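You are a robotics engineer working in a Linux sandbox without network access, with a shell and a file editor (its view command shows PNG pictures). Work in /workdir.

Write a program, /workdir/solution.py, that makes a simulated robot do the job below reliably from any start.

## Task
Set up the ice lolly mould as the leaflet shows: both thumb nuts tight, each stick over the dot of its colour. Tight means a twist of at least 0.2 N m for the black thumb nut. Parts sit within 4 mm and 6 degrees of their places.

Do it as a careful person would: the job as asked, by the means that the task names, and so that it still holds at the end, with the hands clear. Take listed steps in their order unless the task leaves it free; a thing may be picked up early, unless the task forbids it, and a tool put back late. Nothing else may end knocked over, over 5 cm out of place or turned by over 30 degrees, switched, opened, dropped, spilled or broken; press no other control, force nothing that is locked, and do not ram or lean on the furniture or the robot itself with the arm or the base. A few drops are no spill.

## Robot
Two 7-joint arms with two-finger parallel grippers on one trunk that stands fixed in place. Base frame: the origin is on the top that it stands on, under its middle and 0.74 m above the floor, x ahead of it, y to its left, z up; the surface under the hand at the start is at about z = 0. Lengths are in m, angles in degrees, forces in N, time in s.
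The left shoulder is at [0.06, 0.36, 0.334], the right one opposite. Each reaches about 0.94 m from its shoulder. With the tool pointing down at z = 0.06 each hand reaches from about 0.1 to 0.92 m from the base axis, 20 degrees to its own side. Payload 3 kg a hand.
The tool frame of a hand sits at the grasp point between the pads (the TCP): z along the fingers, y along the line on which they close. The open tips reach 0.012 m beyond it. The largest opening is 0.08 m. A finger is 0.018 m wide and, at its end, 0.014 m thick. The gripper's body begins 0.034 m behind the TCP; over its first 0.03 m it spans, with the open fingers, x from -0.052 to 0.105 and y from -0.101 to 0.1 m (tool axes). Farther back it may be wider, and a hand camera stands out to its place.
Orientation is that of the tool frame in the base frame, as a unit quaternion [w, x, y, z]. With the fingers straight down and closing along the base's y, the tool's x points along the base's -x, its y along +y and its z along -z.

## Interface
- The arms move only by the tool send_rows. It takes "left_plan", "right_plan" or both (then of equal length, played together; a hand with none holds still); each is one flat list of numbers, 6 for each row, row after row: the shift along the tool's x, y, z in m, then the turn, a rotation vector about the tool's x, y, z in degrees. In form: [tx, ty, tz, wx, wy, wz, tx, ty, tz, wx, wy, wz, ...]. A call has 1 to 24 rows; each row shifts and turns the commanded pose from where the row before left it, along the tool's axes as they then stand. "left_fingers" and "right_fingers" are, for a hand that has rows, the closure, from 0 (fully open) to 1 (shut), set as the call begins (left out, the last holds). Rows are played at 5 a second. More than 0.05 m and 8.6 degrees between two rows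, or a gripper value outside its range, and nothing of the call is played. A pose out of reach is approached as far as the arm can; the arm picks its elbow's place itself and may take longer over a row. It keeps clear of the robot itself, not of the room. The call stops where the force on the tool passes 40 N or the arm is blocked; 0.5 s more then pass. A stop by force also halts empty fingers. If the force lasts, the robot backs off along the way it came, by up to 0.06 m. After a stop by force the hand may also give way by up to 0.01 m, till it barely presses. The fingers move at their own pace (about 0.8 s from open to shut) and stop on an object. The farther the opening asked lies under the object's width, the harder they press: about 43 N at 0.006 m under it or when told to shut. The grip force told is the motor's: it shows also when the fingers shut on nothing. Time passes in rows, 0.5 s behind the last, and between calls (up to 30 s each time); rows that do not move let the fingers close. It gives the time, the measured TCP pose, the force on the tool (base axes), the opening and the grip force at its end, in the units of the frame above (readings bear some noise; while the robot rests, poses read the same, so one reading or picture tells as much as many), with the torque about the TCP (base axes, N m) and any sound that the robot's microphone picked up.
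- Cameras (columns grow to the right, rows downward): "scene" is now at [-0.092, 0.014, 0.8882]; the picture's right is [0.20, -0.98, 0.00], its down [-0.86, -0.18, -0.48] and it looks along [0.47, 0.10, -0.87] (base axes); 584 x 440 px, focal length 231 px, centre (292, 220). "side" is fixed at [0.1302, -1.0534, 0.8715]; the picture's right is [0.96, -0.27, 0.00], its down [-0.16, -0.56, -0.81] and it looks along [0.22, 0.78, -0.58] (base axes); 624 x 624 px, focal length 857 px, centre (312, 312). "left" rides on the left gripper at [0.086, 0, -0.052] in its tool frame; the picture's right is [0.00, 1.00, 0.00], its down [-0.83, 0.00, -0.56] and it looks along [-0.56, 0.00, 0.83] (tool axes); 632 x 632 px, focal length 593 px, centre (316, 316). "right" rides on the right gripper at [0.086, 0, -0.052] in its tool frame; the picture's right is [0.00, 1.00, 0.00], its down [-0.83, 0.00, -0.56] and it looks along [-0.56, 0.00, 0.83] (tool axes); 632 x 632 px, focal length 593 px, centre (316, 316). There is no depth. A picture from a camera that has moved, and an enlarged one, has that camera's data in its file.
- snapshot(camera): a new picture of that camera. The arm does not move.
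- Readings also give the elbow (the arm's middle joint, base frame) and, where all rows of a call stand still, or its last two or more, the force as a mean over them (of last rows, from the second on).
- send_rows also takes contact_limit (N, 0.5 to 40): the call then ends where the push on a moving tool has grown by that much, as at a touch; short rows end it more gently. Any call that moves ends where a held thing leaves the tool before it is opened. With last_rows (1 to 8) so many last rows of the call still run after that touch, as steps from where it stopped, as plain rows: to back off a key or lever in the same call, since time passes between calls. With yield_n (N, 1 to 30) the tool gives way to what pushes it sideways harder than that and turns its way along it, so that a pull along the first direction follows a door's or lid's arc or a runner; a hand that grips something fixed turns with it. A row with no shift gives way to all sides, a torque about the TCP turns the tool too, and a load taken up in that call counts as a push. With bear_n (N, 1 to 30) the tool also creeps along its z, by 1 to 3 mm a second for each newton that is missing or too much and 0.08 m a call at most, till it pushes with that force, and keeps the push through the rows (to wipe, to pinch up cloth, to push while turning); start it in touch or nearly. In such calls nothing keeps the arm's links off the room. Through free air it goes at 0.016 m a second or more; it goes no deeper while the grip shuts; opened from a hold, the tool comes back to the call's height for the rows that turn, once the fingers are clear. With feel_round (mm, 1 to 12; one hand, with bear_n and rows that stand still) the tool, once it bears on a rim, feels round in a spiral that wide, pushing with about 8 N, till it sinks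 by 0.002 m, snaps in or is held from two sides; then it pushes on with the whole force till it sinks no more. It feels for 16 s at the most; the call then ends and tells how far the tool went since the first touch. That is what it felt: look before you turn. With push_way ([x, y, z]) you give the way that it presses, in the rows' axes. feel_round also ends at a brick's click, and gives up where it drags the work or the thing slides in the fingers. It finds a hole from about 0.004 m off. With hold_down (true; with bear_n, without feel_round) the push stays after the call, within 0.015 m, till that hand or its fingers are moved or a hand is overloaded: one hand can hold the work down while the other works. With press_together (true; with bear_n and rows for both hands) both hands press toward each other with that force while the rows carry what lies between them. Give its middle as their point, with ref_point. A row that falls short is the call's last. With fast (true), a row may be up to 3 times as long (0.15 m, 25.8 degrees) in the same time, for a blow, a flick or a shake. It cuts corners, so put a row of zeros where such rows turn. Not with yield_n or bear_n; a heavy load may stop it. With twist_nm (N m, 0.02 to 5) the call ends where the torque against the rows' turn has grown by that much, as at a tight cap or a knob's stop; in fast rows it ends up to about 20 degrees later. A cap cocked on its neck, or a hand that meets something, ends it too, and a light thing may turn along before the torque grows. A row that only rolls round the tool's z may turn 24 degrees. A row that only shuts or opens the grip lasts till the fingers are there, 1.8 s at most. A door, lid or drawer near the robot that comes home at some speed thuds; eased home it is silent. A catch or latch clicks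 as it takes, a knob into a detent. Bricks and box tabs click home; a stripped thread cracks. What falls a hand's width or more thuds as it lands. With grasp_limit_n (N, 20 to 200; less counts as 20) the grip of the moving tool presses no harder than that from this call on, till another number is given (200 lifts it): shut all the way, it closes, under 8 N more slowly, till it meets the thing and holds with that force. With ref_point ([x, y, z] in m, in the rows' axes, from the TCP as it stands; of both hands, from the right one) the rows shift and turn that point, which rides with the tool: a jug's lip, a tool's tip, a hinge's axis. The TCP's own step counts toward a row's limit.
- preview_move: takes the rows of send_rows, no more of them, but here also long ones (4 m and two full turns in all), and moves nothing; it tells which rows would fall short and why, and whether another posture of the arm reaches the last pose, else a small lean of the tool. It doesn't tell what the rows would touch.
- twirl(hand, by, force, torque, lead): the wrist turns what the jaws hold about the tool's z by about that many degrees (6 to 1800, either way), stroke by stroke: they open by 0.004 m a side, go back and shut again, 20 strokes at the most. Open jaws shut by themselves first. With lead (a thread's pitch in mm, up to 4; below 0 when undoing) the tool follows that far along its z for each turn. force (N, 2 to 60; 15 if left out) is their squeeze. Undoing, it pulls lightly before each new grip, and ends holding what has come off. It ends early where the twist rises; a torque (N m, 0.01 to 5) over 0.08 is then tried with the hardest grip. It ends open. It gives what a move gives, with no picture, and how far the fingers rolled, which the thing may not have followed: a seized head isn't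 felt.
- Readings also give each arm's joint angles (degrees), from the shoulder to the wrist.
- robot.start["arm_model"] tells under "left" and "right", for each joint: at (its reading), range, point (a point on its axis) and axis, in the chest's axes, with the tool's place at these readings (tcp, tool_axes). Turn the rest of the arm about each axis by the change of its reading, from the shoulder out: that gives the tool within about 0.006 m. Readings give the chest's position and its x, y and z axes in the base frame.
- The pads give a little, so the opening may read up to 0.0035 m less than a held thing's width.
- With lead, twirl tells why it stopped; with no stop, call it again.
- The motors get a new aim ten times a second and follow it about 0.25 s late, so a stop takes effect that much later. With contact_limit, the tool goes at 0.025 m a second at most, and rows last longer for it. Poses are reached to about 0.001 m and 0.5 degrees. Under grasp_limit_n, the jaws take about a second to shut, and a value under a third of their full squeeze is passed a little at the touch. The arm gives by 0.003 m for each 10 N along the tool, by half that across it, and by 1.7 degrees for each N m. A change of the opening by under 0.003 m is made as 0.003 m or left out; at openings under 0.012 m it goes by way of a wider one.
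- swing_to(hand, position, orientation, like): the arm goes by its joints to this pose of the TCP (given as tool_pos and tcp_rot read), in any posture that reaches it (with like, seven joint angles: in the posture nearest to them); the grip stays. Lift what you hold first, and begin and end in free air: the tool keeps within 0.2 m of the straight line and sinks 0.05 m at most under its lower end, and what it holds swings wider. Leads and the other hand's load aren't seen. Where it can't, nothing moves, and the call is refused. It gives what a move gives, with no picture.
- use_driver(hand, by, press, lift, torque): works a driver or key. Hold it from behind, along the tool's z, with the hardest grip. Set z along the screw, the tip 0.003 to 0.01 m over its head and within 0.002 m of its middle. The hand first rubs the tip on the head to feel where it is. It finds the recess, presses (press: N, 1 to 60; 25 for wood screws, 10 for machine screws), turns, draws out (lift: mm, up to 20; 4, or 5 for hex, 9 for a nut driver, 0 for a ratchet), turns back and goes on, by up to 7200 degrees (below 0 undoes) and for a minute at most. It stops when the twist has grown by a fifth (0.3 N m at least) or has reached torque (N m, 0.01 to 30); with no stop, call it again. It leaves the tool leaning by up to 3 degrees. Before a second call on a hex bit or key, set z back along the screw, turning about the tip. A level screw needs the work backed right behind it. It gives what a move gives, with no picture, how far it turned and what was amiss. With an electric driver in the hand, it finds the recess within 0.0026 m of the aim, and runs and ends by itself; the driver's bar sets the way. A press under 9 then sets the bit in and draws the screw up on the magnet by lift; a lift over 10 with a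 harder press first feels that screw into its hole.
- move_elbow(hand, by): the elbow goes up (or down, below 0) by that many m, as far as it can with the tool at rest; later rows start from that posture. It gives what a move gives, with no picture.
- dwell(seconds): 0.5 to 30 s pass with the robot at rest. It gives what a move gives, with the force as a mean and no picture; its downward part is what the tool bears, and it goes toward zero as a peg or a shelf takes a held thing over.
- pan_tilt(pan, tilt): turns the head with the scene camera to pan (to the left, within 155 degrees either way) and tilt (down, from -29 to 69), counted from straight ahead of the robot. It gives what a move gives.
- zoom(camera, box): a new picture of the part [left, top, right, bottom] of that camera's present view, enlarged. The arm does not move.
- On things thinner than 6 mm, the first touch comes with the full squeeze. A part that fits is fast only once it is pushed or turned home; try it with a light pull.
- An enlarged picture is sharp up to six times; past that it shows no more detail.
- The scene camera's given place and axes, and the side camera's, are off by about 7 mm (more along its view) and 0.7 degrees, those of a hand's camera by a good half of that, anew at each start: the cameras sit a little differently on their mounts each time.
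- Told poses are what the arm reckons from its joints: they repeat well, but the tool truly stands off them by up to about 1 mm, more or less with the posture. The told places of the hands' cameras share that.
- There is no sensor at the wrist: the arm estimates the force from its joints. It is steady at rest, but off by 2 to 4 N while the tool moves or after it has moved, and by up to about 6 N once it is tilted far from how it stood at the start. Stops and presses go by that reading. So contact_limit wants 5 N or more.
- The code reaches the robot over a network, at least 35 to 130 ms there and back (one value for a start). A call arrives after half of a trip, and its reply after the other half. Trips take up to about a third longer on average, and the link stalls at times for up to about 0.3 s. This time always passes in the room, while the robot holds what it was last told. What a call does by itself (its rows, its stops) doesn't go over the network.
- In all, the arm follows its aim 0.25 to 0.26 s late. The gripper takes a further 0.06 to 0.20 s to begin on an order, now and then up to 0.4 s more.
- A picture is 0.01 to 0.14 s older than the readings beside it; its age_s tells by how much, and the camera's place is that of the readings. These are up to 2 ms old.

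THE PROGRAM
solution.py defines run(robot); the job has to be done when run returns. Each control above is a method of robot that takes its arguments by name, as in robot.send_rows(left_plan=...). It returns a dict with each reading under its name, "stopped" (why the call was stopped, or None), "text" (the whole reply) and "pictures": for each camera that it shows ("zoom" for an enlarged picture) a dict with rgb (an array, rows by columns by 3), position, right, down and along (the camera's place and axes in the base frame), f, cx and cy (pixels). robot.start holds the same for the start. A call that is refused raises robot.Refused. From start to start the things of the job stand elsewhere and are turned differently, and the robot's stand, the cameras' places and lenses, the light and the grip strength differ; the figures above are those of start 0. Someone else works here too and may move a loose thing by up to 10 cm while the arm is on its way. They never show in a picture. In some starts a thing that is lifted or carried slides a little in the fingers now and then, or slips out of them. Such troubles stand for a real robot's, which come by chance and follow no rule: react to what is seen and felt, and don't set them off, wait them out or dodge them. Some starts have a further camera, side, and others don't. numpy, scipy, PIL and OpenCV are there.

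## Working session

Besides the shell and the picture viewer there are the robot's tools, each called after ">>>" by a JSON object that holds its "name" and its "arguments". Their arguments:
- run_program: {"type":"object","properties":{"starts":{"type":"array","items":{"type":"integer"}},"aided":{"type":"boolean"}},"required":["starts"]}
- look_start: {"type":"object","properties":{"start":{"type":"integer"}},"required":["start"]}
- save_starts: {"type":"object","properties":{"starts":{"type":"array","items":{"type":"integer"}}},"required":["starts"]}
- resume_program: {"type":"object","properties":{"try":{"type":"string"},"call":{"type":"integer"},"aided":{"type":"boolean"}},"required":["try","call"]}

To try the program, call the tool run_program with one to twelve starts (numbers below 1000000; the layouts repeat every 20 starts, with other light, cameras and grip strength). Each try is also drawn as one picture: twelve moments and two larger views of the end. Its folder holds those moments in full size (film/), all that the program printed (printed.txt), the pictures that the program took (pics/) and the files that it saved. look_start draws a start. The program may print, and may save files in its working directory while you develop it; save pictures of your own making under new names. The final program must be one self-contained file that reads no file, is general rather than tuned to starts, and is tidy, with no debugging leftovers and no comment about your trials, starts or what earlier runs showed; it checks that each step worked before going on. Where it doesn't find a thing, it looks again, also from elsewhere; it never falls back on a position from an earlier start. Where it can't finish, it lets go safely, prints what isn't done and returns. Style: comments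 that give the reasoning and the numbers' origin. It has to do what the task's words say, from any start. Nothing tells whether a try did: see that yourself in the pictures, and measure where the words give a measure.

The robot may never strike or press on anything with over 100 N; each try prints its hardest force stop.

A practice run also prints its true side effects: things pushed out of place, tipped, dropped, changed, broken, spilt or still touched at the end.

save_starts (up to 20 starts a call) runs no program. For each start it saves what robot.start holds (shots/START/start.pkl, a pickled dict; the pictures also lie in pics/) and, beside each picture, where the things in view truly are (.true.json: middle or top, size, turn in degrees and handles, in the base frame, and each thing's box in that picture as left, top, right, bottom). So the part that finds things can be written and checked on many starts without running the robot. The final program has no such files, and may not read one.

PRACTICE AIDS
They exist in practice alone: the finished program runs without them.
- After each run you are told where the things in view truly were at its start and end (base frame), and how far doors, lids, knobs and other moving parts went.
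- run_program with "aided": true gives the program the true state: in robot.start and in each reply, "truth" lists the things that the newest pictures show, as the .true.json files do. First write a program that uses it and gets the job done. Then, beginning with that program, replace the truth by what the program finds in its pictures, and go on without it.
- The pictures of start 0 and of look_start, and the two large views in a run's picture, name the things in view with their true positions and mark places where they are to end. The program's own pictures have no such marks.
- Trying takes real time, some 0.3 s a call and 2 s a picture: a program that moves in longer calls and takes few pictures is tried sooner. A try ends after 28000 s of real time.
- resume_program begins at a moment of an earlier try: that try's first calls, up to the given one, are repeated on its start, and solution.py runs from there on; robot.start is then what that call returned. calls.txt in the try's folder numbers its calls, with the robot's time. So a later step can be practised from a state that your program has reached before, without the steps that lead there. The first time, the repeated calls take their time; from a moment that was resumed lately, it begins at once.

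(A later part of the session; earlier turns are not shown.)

```bash
cd /workdir && ls && wc -l src/*
```

```text
__pycache__
a.txt
b.txt
build.sh
cal7_avg0.npy
cal7_cam0.npy
cal7_cam1.npy
cal7_mix0.npy
cal7_mix1.npy
cal7_tool0.npy
dev.py
devlib.py
e1.py
e2.py
final.py
kin.py
lay.py
lg
ln
m2.py
main.py
meas.py
mont.py
off.py
offp.py
pics
pn
runs
shots
sn
sol_dev.py
sol_mess.py
sol_nut.py
sol_res.py
sol_stat.py
solution.py
src
src_019
src_023
src_026
src_028
start0
t1.py
t10.py
t11.py
t2.py
t3.py
t4.py
t4k.py
t5.py
t6.py
t7.py
t8.py
t9.py
tr
tri.py
v
   253 src/p1_parts.py
   330 src/p2_vision.py
   250 src/p3_arm.py
   230 src/p4_plan.py
   398 src/p5_find.py
   429 src/p6_handle.py
   398 src/p7_job.py
  2288 total
```

```bash
cd /workdir && cat src/p1_parts.py src/p2_vision.py
```

```text
"""Set up the ice lolly mould: cups, guide bar, thumb nuts, then the sticks.

There is no depth picture, so every thing is located by fitting the edges of its
known shape to the pictures.  The fits are under a millimetre wide, less than the
error of the arm and of the cameras' mounts; a part is therefore measured in the
hand, in the same picture as the place where it goes, before it is lowered.
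Lengths are in m, angles in degrees, poses are 4 x 4 matrices in the base frame.
"""
import contextlib
import functools
import itertools

import cv2
import numpy as np
from numpy.linalg import inv, norm
from scipy.optimize import linear_sum_assignment
from scipy.spatial.distance import cdist
from scipy.spatial.transform import Rotation
from dev import log, fmt, save  #DEV


# ---------------------------------------------------------------- geometry

def turn(axis, degrees):
    """Rotation matrices about axis 0, 1 or 2, one for each angle given."""
    a = np.radians(np.asarray(degrees, float))
    i, j = (axis + 1) % 3, (axis + 2) % 3
    R = np.zeros(a.shape + (3, 3))
    R[..., axis, axis] = 1
    R[..., i, i] = R[..., j, j] = np.cos(a)
    R[..., j, i], R[..., i, j] = np.sin(a), -np.sin(a)
    return R


def rigid(R, p):
    T = np.eye(4)
    T[:3, :3], T[:3, 3] = R, p
    return T


def pose(x=0.0, y=0.0, z=0.0, yaw=0.0, pitch=0.0, roll=0.0):
    return rigid(turn(2, yaw) @ turn(1, pitch) @ turn(0, roll), (x, y, z))


def nudge(six):
    """The pose for a shift and a rotation vector."""
    return rigid(Rotation.from_rotvec(six[3:], degrees=True).as_matrix(), six[:3])


def rotvec(T):
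    return Rotation.from_matrix(T[:3, :3]).as_rotvec(degrees=True)


def raised(T, dz):
    return pose(z=dz) @ T


def above(tool, height):
    """The tool raised in the plane of its pads, so that what lies between them stays so."""
    return pose(*height * unit((0, 0, 1) - tool[2, 1] * tool[:3, 1])) @ tool


def blend(A, B, t):
    """The pose at a share t of the straight way between two poses."""
    return pose(*t * (B - A)[:3, 3]) @ A @ nudge(np.r_[0, 0, 0, t * rotvec(inv(A) @ B)])


def apply(T, points):
    return np.asarray(points) @ T[:3, :3].T + T[:3, 3]


def apart(A, B):
    """Distance and angle between two poses."""
    return norm(A[:3, 3] - B[:3, 3]), norm(rotvec(inv(A) @ B))


def near(A, B, distance, angle):
    d, a = apart(A, B)
    return d <= distance and a <= angle


def tilt(T):
    return np.degrees(np.arccos(np.clip(T[2, 2], -1, 1)))


def heading(T):
    return np.degrees(np.arctan2(T[1, 0], T[0, 0]))


def level(T, z):
    """The same pose set upright at a height."""
    return pose(T[0, 3], T[1, 3], z, heading(T))


def grid(*axes):
    return np.stack(np.meshgrid(*axes, indexing="ij"), -1).reshape(-1, len(axes))


def unit(v):
    return v / (norm(v, axis=-1, keepdims=True) + 1e-12)


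def ring(hx, hy, corner, z, x=0.0, y=0.0):
    """A level rectangle with round corners, anticlockwise; hx and hy are half sizes."""
    points = []
    for quarter, (sx, sy) in enumerate([(1, 1), (-1, 1), (-1, -1), (1, -1)]):
        for a in np.radians(90 * quarter + np.linspace(0, 90, 6)):
            points.append((x + sx * (hx - corner) + corner * np.cos(a),
                           y + sy * (hy - corner) + corner * np.sin(a), z))
    return np.array(points)


def prism(hx, hy, corner, bottom, top, x=0.0, y=0.0, rounded=False):
    """The corners of an upright convex solid; if rounded, its level edges are round too."""
    levels = corner * np.array([(0, 1), (0.3, 0.3), (1, 0)] if rounded else [(0, 0)])
    return np.vstack([ring(hx - less, hy - less, corner - less, z, x, y)
                      for less, inset in levels for z in (bottom + inset, top - inset)])


def along(loop, spacing):
    """Evenly spaced points on a closed polygon, and its direction at each."""
    steps = np.roll(loop, -1, 0) - loop
    ends = np.cumsum(norm(steps, axis=1))
    count = max(12, int(ends[-1] / spacing))
    at = (np.arange(count) + 0.5) / count * ends[-1]
    side = np.searchsorted(ends, at)
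    way = unit(steps[side])
    return loop[side] + steps[side] - way * (ends[side] - at)[:, None], way


def skin(solid, spacing):
    """Points all over the box around a solid, for the checks of clearance."""
    low, high = solid.min(0), solid.max(0)
    p = grid(*(np.linspace(a, b, int(np.ceil((b - a) / spacing)) + 1) for a, b in zip(low, high)))
    return p[(np.isclose(p, low) | np.isclose(p, high)).any(1)]


# ---------------------------------------------------------------- the things
# All sizes are those of the product, measured in calibrated close pictures.

class Shape:
    """A kind of thing.

    key: the picture channel (see View.key) in which it stands out.
    solids: convex pieces; with outlined, their silhouette counts as an edge.
    rims: further edges, on faces that look up.  Seen from above, a rim has the
    high side of the key on its left, so holes run clockwise.
    belts: anticlockwise edges round the outside, of which the near half shows.
    """

    def __init__(self, name, key, solids, rims=(), belts=(), outlined=True, spacing=0.008):
        self.name, self.key, self.solids = name, key, solids
        self.rims, self.belts, self.outlined = rims, belts, outlined
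        self.corners = np.vstack(solids)
        self.box = np.array([self.corners.min(0), self.corners.max(0)])
        self.middle = self.box.mean(0)
        self.skin = np.vstack([skin(solid, spacing) for solid in solids])
        self.depth = -self.box[0, 2]        # from the origin down to its foot


class Thing:
    def __init__(self, shape, where):
        self.shape, self.pose = shape, where
        self.seat = None        # index of its pocket, stud or slot, once it is there

    @property
    def centre(self):
        return apply(self.pose, self.shape.middle)

    def solids(self):
        return [apply(self.pose, solid) for solid in self.shape.solids]


PLACES = 0.036 * (np.arange(6) - 2.5)       # pockets, slots and dots along the frame
STUDS = (-0.126, 0.126)
DECK_Z, RIM_Z, BAR_Z, STUD_Z = 0.075, 0.091, 0.099, 0.111      # tops, over the table
DOT_Y, DOT_Z = 0.040, 0.060
BOARD_Z = 0.020                             # thickness of the tray and the cup holder
COLOURS = ("pink", "yellow", "green")       # in the leaflet's order, steps 5 to 7

# Origin on the table under its middle, x along its length.
FRAME = Shape(
    "frame", "any",
    [prism(0.14, 0.04, 0, 0, DECK_Z)]
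    + [prism(0.009, 0.009, 0.009, DECK_Z, RIM_Z, x) for x in STUDS]
    + [prism(0.004, 0.004, 0.004, RIM_Z, STUD_Z, x) for x in STUDS]
    + [prism(0.016, 0.06, 0, 0, 0.005, x) for x in (-0.124, 0.124)],
    [ring(0.1399, 0.0399, 0, DECK_Z)]
    + [ring(0.0124, 0.0233, 0.004, DECK_Z, x)[::-1] for x in PLACES],
    outlined=False, spacing=0.01)

# The parts have their origin in the middle of their top.
CUP_SOLIDS = [prism(0.0115, 0.0225, 0.008, -0.013, 0),
              prism(0.0145, 0.0255, 0.009, -0.016, -0.013),
              np.vstack([ring(0.0115, 0.0225, 0.008, -0.016), ring(0.008, 0.018, 0.006, -0.082)])]
CUP_MOUTH = ring(0.0106, 0.0219, 0.007, 0)
CUP = Shape("cup", "dark", CUP_SOLIDS, [CUP_MOUTH], outlined=False)
CUP_SIDE = Shape("cup", "any", CUP_SOLIDS)      # as it looks where its mouth doesn't show
CUP_CLOSE = Shape("cup", "any", CUP_SOLIDS, [CUP_MOUTH],        # and in the hand, with the flange's edges
                  [ring(0.0115, 0.0225, 0.008, -0.013)] + [ring(0.0145, 0.0255, 0.009, z) for z in (-0.013, -0.016)])
FILLED = Shape("frame", "any", FRAME.solids,    # with its cups, which cover the pockets
               FRAME.rims[:1] + [CUP_MOUTH + (x, 0, RIM_Z) for x in PLACES], outlined=False)
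BAR = Shape(
    "guide bar", "blue", [prism(0.14, 0.015, 0.004, -0.008, 0)],
    [ring(0.002, 0.0056, 0, 0, x)[::-1] for x in PLACES]
    + [ring(0.0045, 0.0045, 0.0045, 0, x)[::-1] for x in STUDS])
NUT = Shape("thumb nut", "dark", [prism(0.0134, 0.0134, 0.0134, -0.0104, 0),
                                  prism(0.007, 0.007, 0.007, -0.015, -0.0104)])
HANDLE = 0.042              # from a stick's top to the underside of its collar
BLADE = np.vstack([ring(0.00125, half, 0.0002, z) for half, z in     # its end is rounded
                   ((0.0049, -0.040), (0.0049, -0.096), (0.0041, -0.0995), (0.0016, -0.102))])
STICKS = {colour: Shape(colour + " stick", colour,
                        [prism(0.0029, 0.0064, 0.0019, -0.040, 0, rounded=True),
                         prism(0.0055, 0.012, 0.0015, -HANDLE, -0.038, rounded=True), BLADE])
          for colour in COLOURS}

COUNTS = {CUP: 6, BAR: 1, NUT: 2, **{stick: 2 for stick in STICKS.values()}}


def resting(shape, **turns):
    """The pose of a part that is turned like this and set on the table, over the origin."""
    T = pose(**turns) @ pose(*-shape.middle)
    return raised(T, -apply(T, shape.corners)[:, 2].min())


# How each part can come to rest, the handiest way first.  Flange and collar prop
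# a lying cup and stick up by a few degrees.
RESTS = {CUP: [resting(CUP), resting(CUP, pitch=84.4), resting(CUP, roll=83.5), resting(CUP, pitch=180)],
         BAR: [resting(BAR), resting(BAR, roll=90)],
         NUT: [resting(NUT), resting(NUT, pitch=90), resting(NUT, pitch=180)],
         **{stick: [resting(stick, pitch=94), resting(stick, roll=98.5)] for stick in STICKS.values()}}

# All the ways in which a fallen part may be turned, about 0.012 m apart at its ends.
ATTITUDES = {shape: Rotation.from_euler(axes, grid(*angles), degrees=True).as_matrix()
             for shape, axes, *angles in [
                 (CUP, "ZYZ", range(0, 360, 15), range(0, 181, 15), range(0, 180, 45)),
                 (BAR, "ZYX", range(0, 180, 4), range(-24, 25, 6), (0, 90)),
                 (NUT, "ZYZ", range(0, 360, 30), range(0, 181, 30), [0]),
                 *[(stick, "ZYZ", range(0, 360, 12), range(0, 181, 15), (0, 90)) for stick in STICKS.values()]]}

TRAY = Shape("tray", "any", [prism(0.135, 0.15, 0.012, -BOARD_Z, 0)],
             [ring(0.135, 0.15, 0.012, 0)], outlined=False, spacing=0.012)
TRAY_SLOTS = list(itertools.product((-0.095, -0.035, 0.025), (0.02, 0.10)))
HOLDER = Shape("cup holder", "blue", [prism(0.135, 0.15, 0.012, -BOARD_Z, 0)], spacing=0.012)

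# A board that leans back, as a stair of thin slabs; origin under its front edge.
LEAFLET = Shape(
    "leaflet", "any",
    [np.array([(x, y, z) for y in (-0.21, 0.21) for z in (0.265 * t, 0.265 * (t + 0.1))
               for x in (z * 0.193 / 0.265, 0.2)]) for t in np.arange(10) / 10],
    outlined=False, spacing=0.03)


# ---------------------------------------------------------------- seeing

# Each key is high on its own colour and about zero or less on grey and on the others.
KEYS = {"dark": lambda r, g, b: -(r + g + b) / 3,
        "pink": lambda r, g, b: r - g,
        "yellow": lambda r, g, b: np.minimum(r, g) - b,
        "green": lambda r, g, b: g - np.maximum(r, b),
        "blue": lambda r, g, b: b - r}
# The share of a pixel's brightness that the key reaches on that colour, taken half
# way between the part itself and the beige table under a colour cast.
PURITY = {"pink": 0.38, "yellow": 0.33, "green": 0.2, "blue": 0.25}
# A step of the key (of 255) that is surely an edge and not grain.  Bare steel on
# the table ("any": all three colours, either way round) is the faintest.
STEP = {"any": 8, "dark": 20, "pink": 15, "yellow": 15, "green": 10, "blue": 10}


def pick(image, uv):
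    """Bilinear samples of an image at a 2-d array of pixel positions."""
    uv = uv.astype(np.float32)
    values = cv2.remap(image, uv[..., 0], uv[..., 1], cv2.INTER_LINEAR,
                       borderMode=cv2.BORDER_REPLICATE)
    return values.reshape(uv.shape[:2] + (-1,))


def within(uv, polygon, margin=0.0):
    """Which pixels lie in an anticlockwise convex polygon grown by the margin."""
    way = unit(np.roll(polygon, -1, 0) - polygon)
    inward = way[:, ::-1] * (1, -1)
    return (uv @ inward.T - (polygon * inward).sum(1) >= -margin).all(-1)


class View:
    """A picture, with the camera's pose; for a hand camera also the hand's state."""

    def __init__(self, picture, arm=None):
        self.rgb = cv2.GaussianBlur(np.asarray(picture["rgb"], np.float32), (0, 0), 0.7)
        self.f = picture["f"]
        self.centre = np.array([picture["cx"], picture["cy"]]) - 0.5     # to array indices
        self.size = np.array(self.rgb.shape[1::-1])
        axes = np.stack([picture["right"], picture["down"], picture["along"]], 1)
        self.told = rigid(Rotation.from_matrix(axes).as_matrix(), picture["position"])
        self.arm, self.keys, self.fingers = arm, {"any": self.rgb}, []
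        self.held, self.load = None, []
        if arm:
            # The picture's axes have a digit more than the tool's quaternion.
            self.tool = rigid((self.told @ inv(MOUNT))[:3, :3], arm.tool[:3, 3])
            self.fingers = [apply(self.tool, solid) for solid in finger_solids(arm.gap)]
            if arm.held:
                arm.held.pose = self.tool @ inv(arm.grasp)
                self.held, self.load = arm.held.shape, arm.held.solids()

    @property
    def camera(self):
        return self.tool @ self.arm.mount if self.arm else self.told

    def key(self, name):
        if name not in self.keys:
            key = KEYS[name](*cv2.split(self.rgb))
            # Against a stick, the differences among all other things must count for nothing.
            self.keys[name] = (key - PURITY[name] / 2 * self.rgb.max(2)).clip(0) if name in COLOURS else key
        return self.keys[name]

    def project(self, points):
        c = apply(inv(self.camera), points)
        return self.centre + self.f * c[..., :2] / np.maximum(c[..., 2:], 0.005)

    def ground(self, uv, z):
        """Where the rays through pixels come down to a height; NaN if they don't."""
        eye, flat = self.camera[:3, 3], (uv - self.centre) / self.f
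        rays = flat @ self.camera[:3, :2].T + self.camera[:3, 2]
        return eye + rays * (z - eye[2]) / np.where(rays[..., 2:] < 0, rays[..., 2:], np.nan)

    def shows(self, uv):
        return ((uv > 3) & (uv < self.size - 4)).all(-1)

    def hull(self, points):
        """Indices of the points on the silhouette, anticlockwise as seen."""
        rays = apply(inv(self.camera), points)
        ahead = unit(unit(rays).mean(0))       # a plane that has them all in front
        right = unit(np.cross((0, 1, 0), ahead))
        flat = rays @ np.stack([right, np.cross(ahead, right)], 1) / (rays @ ahead)[:, None]
        return cv2.convexHull(flat.astype(np.float32), clockwise=True, returnPoints=False)[:, 0]

    def covered(self, points, solids, margin):
        """Which points are in line with one of the solids, grown by margin pixels."""
        eye = self.camera[:3, 3]
        rays = unit(points - eye)
        hit = np.zeros(points.shape[:-1], bool)
        for solid in solids:
            cone = solid[self.hull(solid)] - eye
            walls = unit(np.cross(np.roll(cone, -1, 0), cone))
            hit |= (rays @ walls.T > -margin / self.f).all(-1)
        return hit

    def mask(self, blockers):
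        """A picture that is 0 on the fingers, their load and these solids, and else 1."""
        free = np.zeros(self.size[::-1], np.float32)
        free[3:-3, 3:-3] = 1
        for solid in [*self.fingers, *self.load, *blockers]:
            if apply(inv(self.camera), solid)[:, 2].min() > 0.01:
                cv2.fillConvexPoly(free, self.project(solid[self.hull(solid)]).astype(np.int32), 0)
        return free

    def colours(self, points):
        """The colours at those of the points that the picture shows."""
        uv = self.project(points)
        seen = self.shows(uv) & ~self.covered(points, self.fingers, 3)
        return pick(self.rgb, uv[None])[0][seen]

    def share(self, points, colour):
        """The share of all the points that are seen to have this colour."""
        rgb = self.colours(points)
        return np.sum(KEYS[colour](*rgb.T) > PURITY[colour] * (rgb.max(1) + 10)) / len(points)

    def aspect(self, shape, where):
        """The shape as this camera has it: from under 20 degrees a cup's mouth is a sliver."""
        eye = unit(apply(inv(where), self.camera[:3, 3]))
        return CUP_SIDE if shape is CUP and (eye[2] < 0.34 or tilt(where) > 25) else shape

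    def edges(self, shape, where, blockers=(), floor=-1):
        """Points (in the thing's own frame) and directions of the edges on show."""
        eye = apply(inv(where), self.camera[:3, 3])
        spacing = 5 * norm(eye) / self.f        # about five pixels
        found = [along(rim, spacing) for rim in shape.rims if eye[2] > rim[0, 2]]
        for points, ways in (along(belt, spacing) for belt in shape.belts):
            facing = np.cross(ways, eye - points)[:, 2] < 0
            found.append((points[facing], ways[facing]))
        solids = [apply(where, solid) for solid in shape.solids] if shape.outlined else []
        for i, solid in enumerate(solids):
            points, ways = along(shape.solids[i][self.hull(solid)], spacing)
            free = ~self.covered(apply(where, points), solids[:i] + solids[i + 1:], 2)
            found.append((points[free], ways[free]))
        if not found:
            return np.zeros((2, 0, 3))
        points, ways = map(np.vstack, zip(*found))
        world = apply(where, points)
        blockers = [*self.fingers, *blockers, *(self.load if self.held and shape.name != self.held.name else [])]
        seen = self.shows(self.project(world)) & ~self.covered(world, blockers, 4)
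        seen &= world[:, 2] > floor
        return points[seen], ways[seen]

    def normals(self, where, points, ways):
        """Pixel positions of edge points, and the directions to their high side."""
        uv = self.project(apply(where, points))
        way = unit(self.project(apply(where, points + 1e-4 * ways)) - uv)
        return uv, way[:, ::-1] * (1, -1)

    def steps(self, key, uv, normals, reach):
        """The key's step over two pixels, at each half pixel across each edge."""
        at = np.arange(-reach - 1.5, reach + 1.6, 0.5)
        profile = pick(self.key(key), uv[:, None] + normals[:, None] * at[:, None])
        step = profile[:, 4:] - profile[:, :-4]
        return at[2:-2], norm(step, axis=2) if key == "any" else step[..., 0]

    def snap(self, key, uv, normals, reach):
        """How far across each edge the picture has it, and whether it has one."""
        at, step = self.steps(key, uv, normals, reach)
        before, here, after = step[:, :-2], step[:, 1:-1], step[:, 2:]
        peaks = (here >= before) & (here > after) & (here > STEP[key])
        # Nearness counts for more than strength: highlights run beside many edges.
        merit = peaks * np.sqrt(np.abs(here)) * np.exp(-(at[1:-1] / reach) ** 2)
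        best = np.arange(len(uv)), merit.argmax(1)
        a, b, c = before[best], here[best], after[best]
        return at[1:-1][best[1]] + 0.25 * (a - c) / np.minimum(a - 2 * b + c, -1e-3), peaks[best]

    def slide(self, key, uv, normals, reach):
        """The shift of all the edges together that lays most of them on edges."""
        at, step = self.steps(key, uv, normals, 1.5 * reach)
        strength = np.tanh(step / (2 * STEP[key])).clip(0).astype(np.float32)
        strength = cv2.blur(cv2.dilate(strength, np.ones((1, 5))), (5, 1))
        span = np.linspace(-reach, reach, 2 * int(min(reach, 20)) + 1)
        shifts = grid(span, span)
        index = np.rint((shifts @ normals.T - at[0]) * 2).astype(int)
        merit = strength[np.arange(len(uv)), index].mean(1)
        return shifts[np.argmax(merit - 0.05 * norm(shifts, axis=1) / reach)]


def settle(shape, views, place, slack, reach, blockers=(), floor=-1, key=None):
    """Find the numbers for which place(numbers) lays the shape's edges on the pictures'.

    slack is how far each number may be expected to stray from zero, reach how many
    pixels the edges may be off.  Also returns the share of the edges that were found.
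    """
    slack = np.asarray(slack, float)
    x = np.zeros(len(slack))
    aspects = [view.aspect(shape, place(x)) for view in views]
    for stage, span in enumerate(np.minimum((8, 6, 4, 3, 2, 2), reach)):
        where, marks, wanted = place(x * slack), [], 0
        if stage in (0, 2):
            edges = [view.edges(shape, where, blockers, floor) for view, shape in zip(views, aspects)]
        for view, shape, (points, ways) in zip(views, aspects, edges):
            if len(points) < 8:
                continue
            uv, normals = view.normals(where, points, ways)
            # Its colour finds a stick, but makes it a pixel too thin or too thick, which
            # would put it 2 mm off along the view.  So its plain edges have the last word.
            channel = key or ("any" if shape.key in COLOURS and stage > 2 else shape.key)
            if stage == 0:
                uv = uv + view.slide(channel, uv, normals, reach)
            across, seen = view.snap(channel, uv, normals, span)
            marks.append((view, points[seen], normals[seen], ((uv * normals).sum(1) + across)[seen]))
            wanted += len(points)
        if sum(len(mark[1]) for mark in marks) < 8:
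            return place(0 * slack), 0.0

        def misses(x):
            where = place(x * slack)
            return np.concatenate([(view.project(apply(where, points)) * normals).sum(1) - aim
                                   for view, points, normals, aim in marks])

        for _ in range(3):
            miss = misses(x)
            J = np.stack([(misses(x + 1e-3 * e) - miss) / 1e-3 for e in np.eye(len(x))], 1)
            # Stray edges are weighted down.  Neighbouring points err alike, so a
            # picture counts as 100 readings at the most, each good to half the span.
            weight = min(1, 100 * len(marks) / len(miss)) * 4 / (span ** 2 + (3 * miss) ** 2)
            x -= np.linalg.solve(J.T * weight @ J + np.eye(len(x)), J.T * weight @ miss + x)
    return place(x * slack), np.sum(np.abs(misses(x)) < 1.5) / wanted


def fit(shape, guess, views, slack, reach=15, blockers=(), floor=-1, key=None):
    """The pose near the guess that fits the views.  slack: x, y, z and the turns about
    them, in level axes that are headed like the thing."""
    axes = level(guess, guess[2, 3])
    rest = inv(axes) @ guess
    return settle(shape, views, lambda six: axes @ nudge(six) @ rest, slack, reach, blockers, floor, key)


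def direction_maps(image, key, spread, valid=1):
    """One map of edge strength for each of 16 directions, spread over some cells.
    An edge that runs the wrong way counts against a match, so that clutter scores nothing."""
    slopes = np.stack(np.gradient(image, axis=(0, 1)), -1)
    steepest = norm(slopes, axis=-1).argmax(-1)[..., None, None]
    slope = np.take_along_axis(slopes, steepest, 2)[:, :, 0]
    strength, facing = np.tanh(1.5 * norm(slope, axis=-1) / STEP[key]) * valid, unit(slope)
    maps = []
    for a in np.arange(16) * np.pi / 8:
        c = facing @ np.float32([np.cos(a), np.sin(a)])
        c = np.abs(c) if key == "any" else c.clip(0)
        widened = cv2.dilate(strength * (1.3 * c ** 4 - 0.3), np.ones((spread, spread)))
        maps.append(cv2.blur(widened, (spread, spread), anchor=((spread - 1) // 2,) * 2))
    return np.array(maps)


def votes(maps, cells, normals, size):
    """How well edges at these cells match the maps, for each shift up to size."""
    total = np.zeros(size, np.float32)
    for (i, j), k in zip(cells, np.rint(np.arctan2(normals[:, 1], normals[:, 0]) * 8 / np.pi).astype(int)):
        total += maps[k, i:i + size[0], j:j + size[1]]
    return total


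def scan(view, shape, rest, yaws, count, blockers=(), around=None):
    """Search a picture for a thing that rests in the pose rest, shifted and turned.

    The picture is redrawn as a map at the thing's height, where its edges keep
    their size.  around: (x, y, half width) of the part to search, else the bench.
    Returns up to count poses, the likeliest first.
    """
    loops = [apply(rest, rim) for rim in shape.rims if rest[2, 2] > 0.5]
    hulls = [apply(rest, solid) for solid in shape.solids if shape.outlined]
    hulls = [h[cv2.convexHull(h[:, :2].astype(np.float32), returnPoints=False)[:, 0]] for h in hulls]
    extent = norm(np.vstack(loops + hulls)[:, :2], axis=1).max()
    cell = 0.001 if extent < 0.12 else 0.002
    marks = [along(loop, 3 * cell) for loop in loops]
    for i, hull in enumerate(hulls):
        points, ways = along(hull, 4 * cell)
        free = np.ones(len(points), bool)
        for other in hulls[:i] + hulls[i + 1:]:
            free &= ~within(points[:, :2], other[::-1, :2])
        marks.append((points[free], ways[free]))
    points, ways = map(np.vstack, zip(*marks))
    height = points[:, 2].mean()

    low, high = np.array(BENCH)
    foot = view.ground(grid((0, 1), (0, 1)) * view.size, height)[:, :2]
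    if np.isfinite(foot).all():
        low, high = np.maximum(low, foot.min(0)), np.minimum(high, foot.max(0))
    if around is not None:
        low = np.maximum(low, np.array(around[:2]) - around[2])
        high = np.minimum(high, np.array(around[:2]) + around[2])
    nx, ny = ((high - low) / cell).astype(int)
    if min(nx, ny) < 1:
        return []
    pad = int(extent / cell) + 2
    gx, gy = np.meshgrid(np.arange(-pad, nx + pad), np.arange(-pad, ny + pad), indexing="ij")
    uv = view.project(np.stack([low[0] + cell * gx, low[1] + cell * gy, height + 0 * gx], -1))
    maps = direction_maps(pick(view.key(shape.key), uv), shape.key, 2, pick(view.mask(blockers), uv)[..., 0] > 0.99)
    best, best_yaw = np.zeros((2, nx, ny), np.float32)
    for yaw in yaws:
        total = votes(maps, np.rint(points @ turn(2, yaw)[:2].T / cell).astype(int) + pad,
                      ways @ turn(2, yaw + 90).T, (nx, ny))
        best_yaw[total > best] = yaw
        best = np.maximum(best, total)
    found = []
    while len(found) < count and best.max() > 0.25 * len(points):
        i, j = np.unravel_index(best.argmax(), best.shape)
        found.append(pose(low[0] + cell * i, low[1] + cell * j, 0, best_yaw[i, j]) @ rest)
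        cv2.circle(best, (int(j), int(i)), int(0.018 / cell), 0, -1)
    return found


def hunt(shape, views, middle, taken):
    """The likeliest poses of a part in any attitude, up to 0.06 m aside of a point and
    0.02 m off its height, but not at the points taken.  Several views give the depth."""
    steps = np.arange(-20, 21) * 0.003
    places = middle + grid(steps, steps, steps[13:-13])
    places = places[cdist(places, np.reshape(taken, (-1, 3))).min(1, initial=1) > 0.018]
    outline = CUP_SIDE if shape is CUP else shape
    pad = int(norm(np.diff(shape.box, axis=0)) / 0.002)
    sheets = []
    for view in views:      # shrunk to cells of 0.002 m
        count = int(view.size[0] * apply(inv(view.camera), middle)[2] / view.f / 0.002)
        small = cv2.resize(view.key(outline.key), (count, count), interpolation=cv2.INTER_AREA)
        maps = direction_maps(np.atleast_3d(small).swapaxes(0, 1), outline.key, 3)
        scale = count / view.size[0]
        at = ((view.project(places) + 0.5) * scale).astype(int).clip(0, count - 1) @ (count, 1)
        sheets.append((view, np.pad(maps, ((0, 0), (pad, pad), (pad, pad))), count, scale, at))
    found = []
    for R in ATTITUDES[shape]:
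        where = rigid(R, middle - R @ shape.middle)
        total = np.where(places[:, 2] - middle[2] + apply(where, shape.corners)[:, 2].min() > -0.008, 0, -np.inf)
        for view, maps, count, scale, at in sheets if total.max() == 0 else ():
            uv, normals = view.normals(where, *(part[::2] for part in view.edges(outline, where)))
            cells = np.rint((uv - view.project(middle)) * scale).astype(int) + pad
            total += votes(maps, cells, normals, (count, count)).flat[at] - 0.3 * len(cells)
        found.append((total.max(), pose(*places[total.argmax()] - middle) @ where))
    return [where for _, where in sorted(found, key=lambda entry: -entry[0])[:25]]
```

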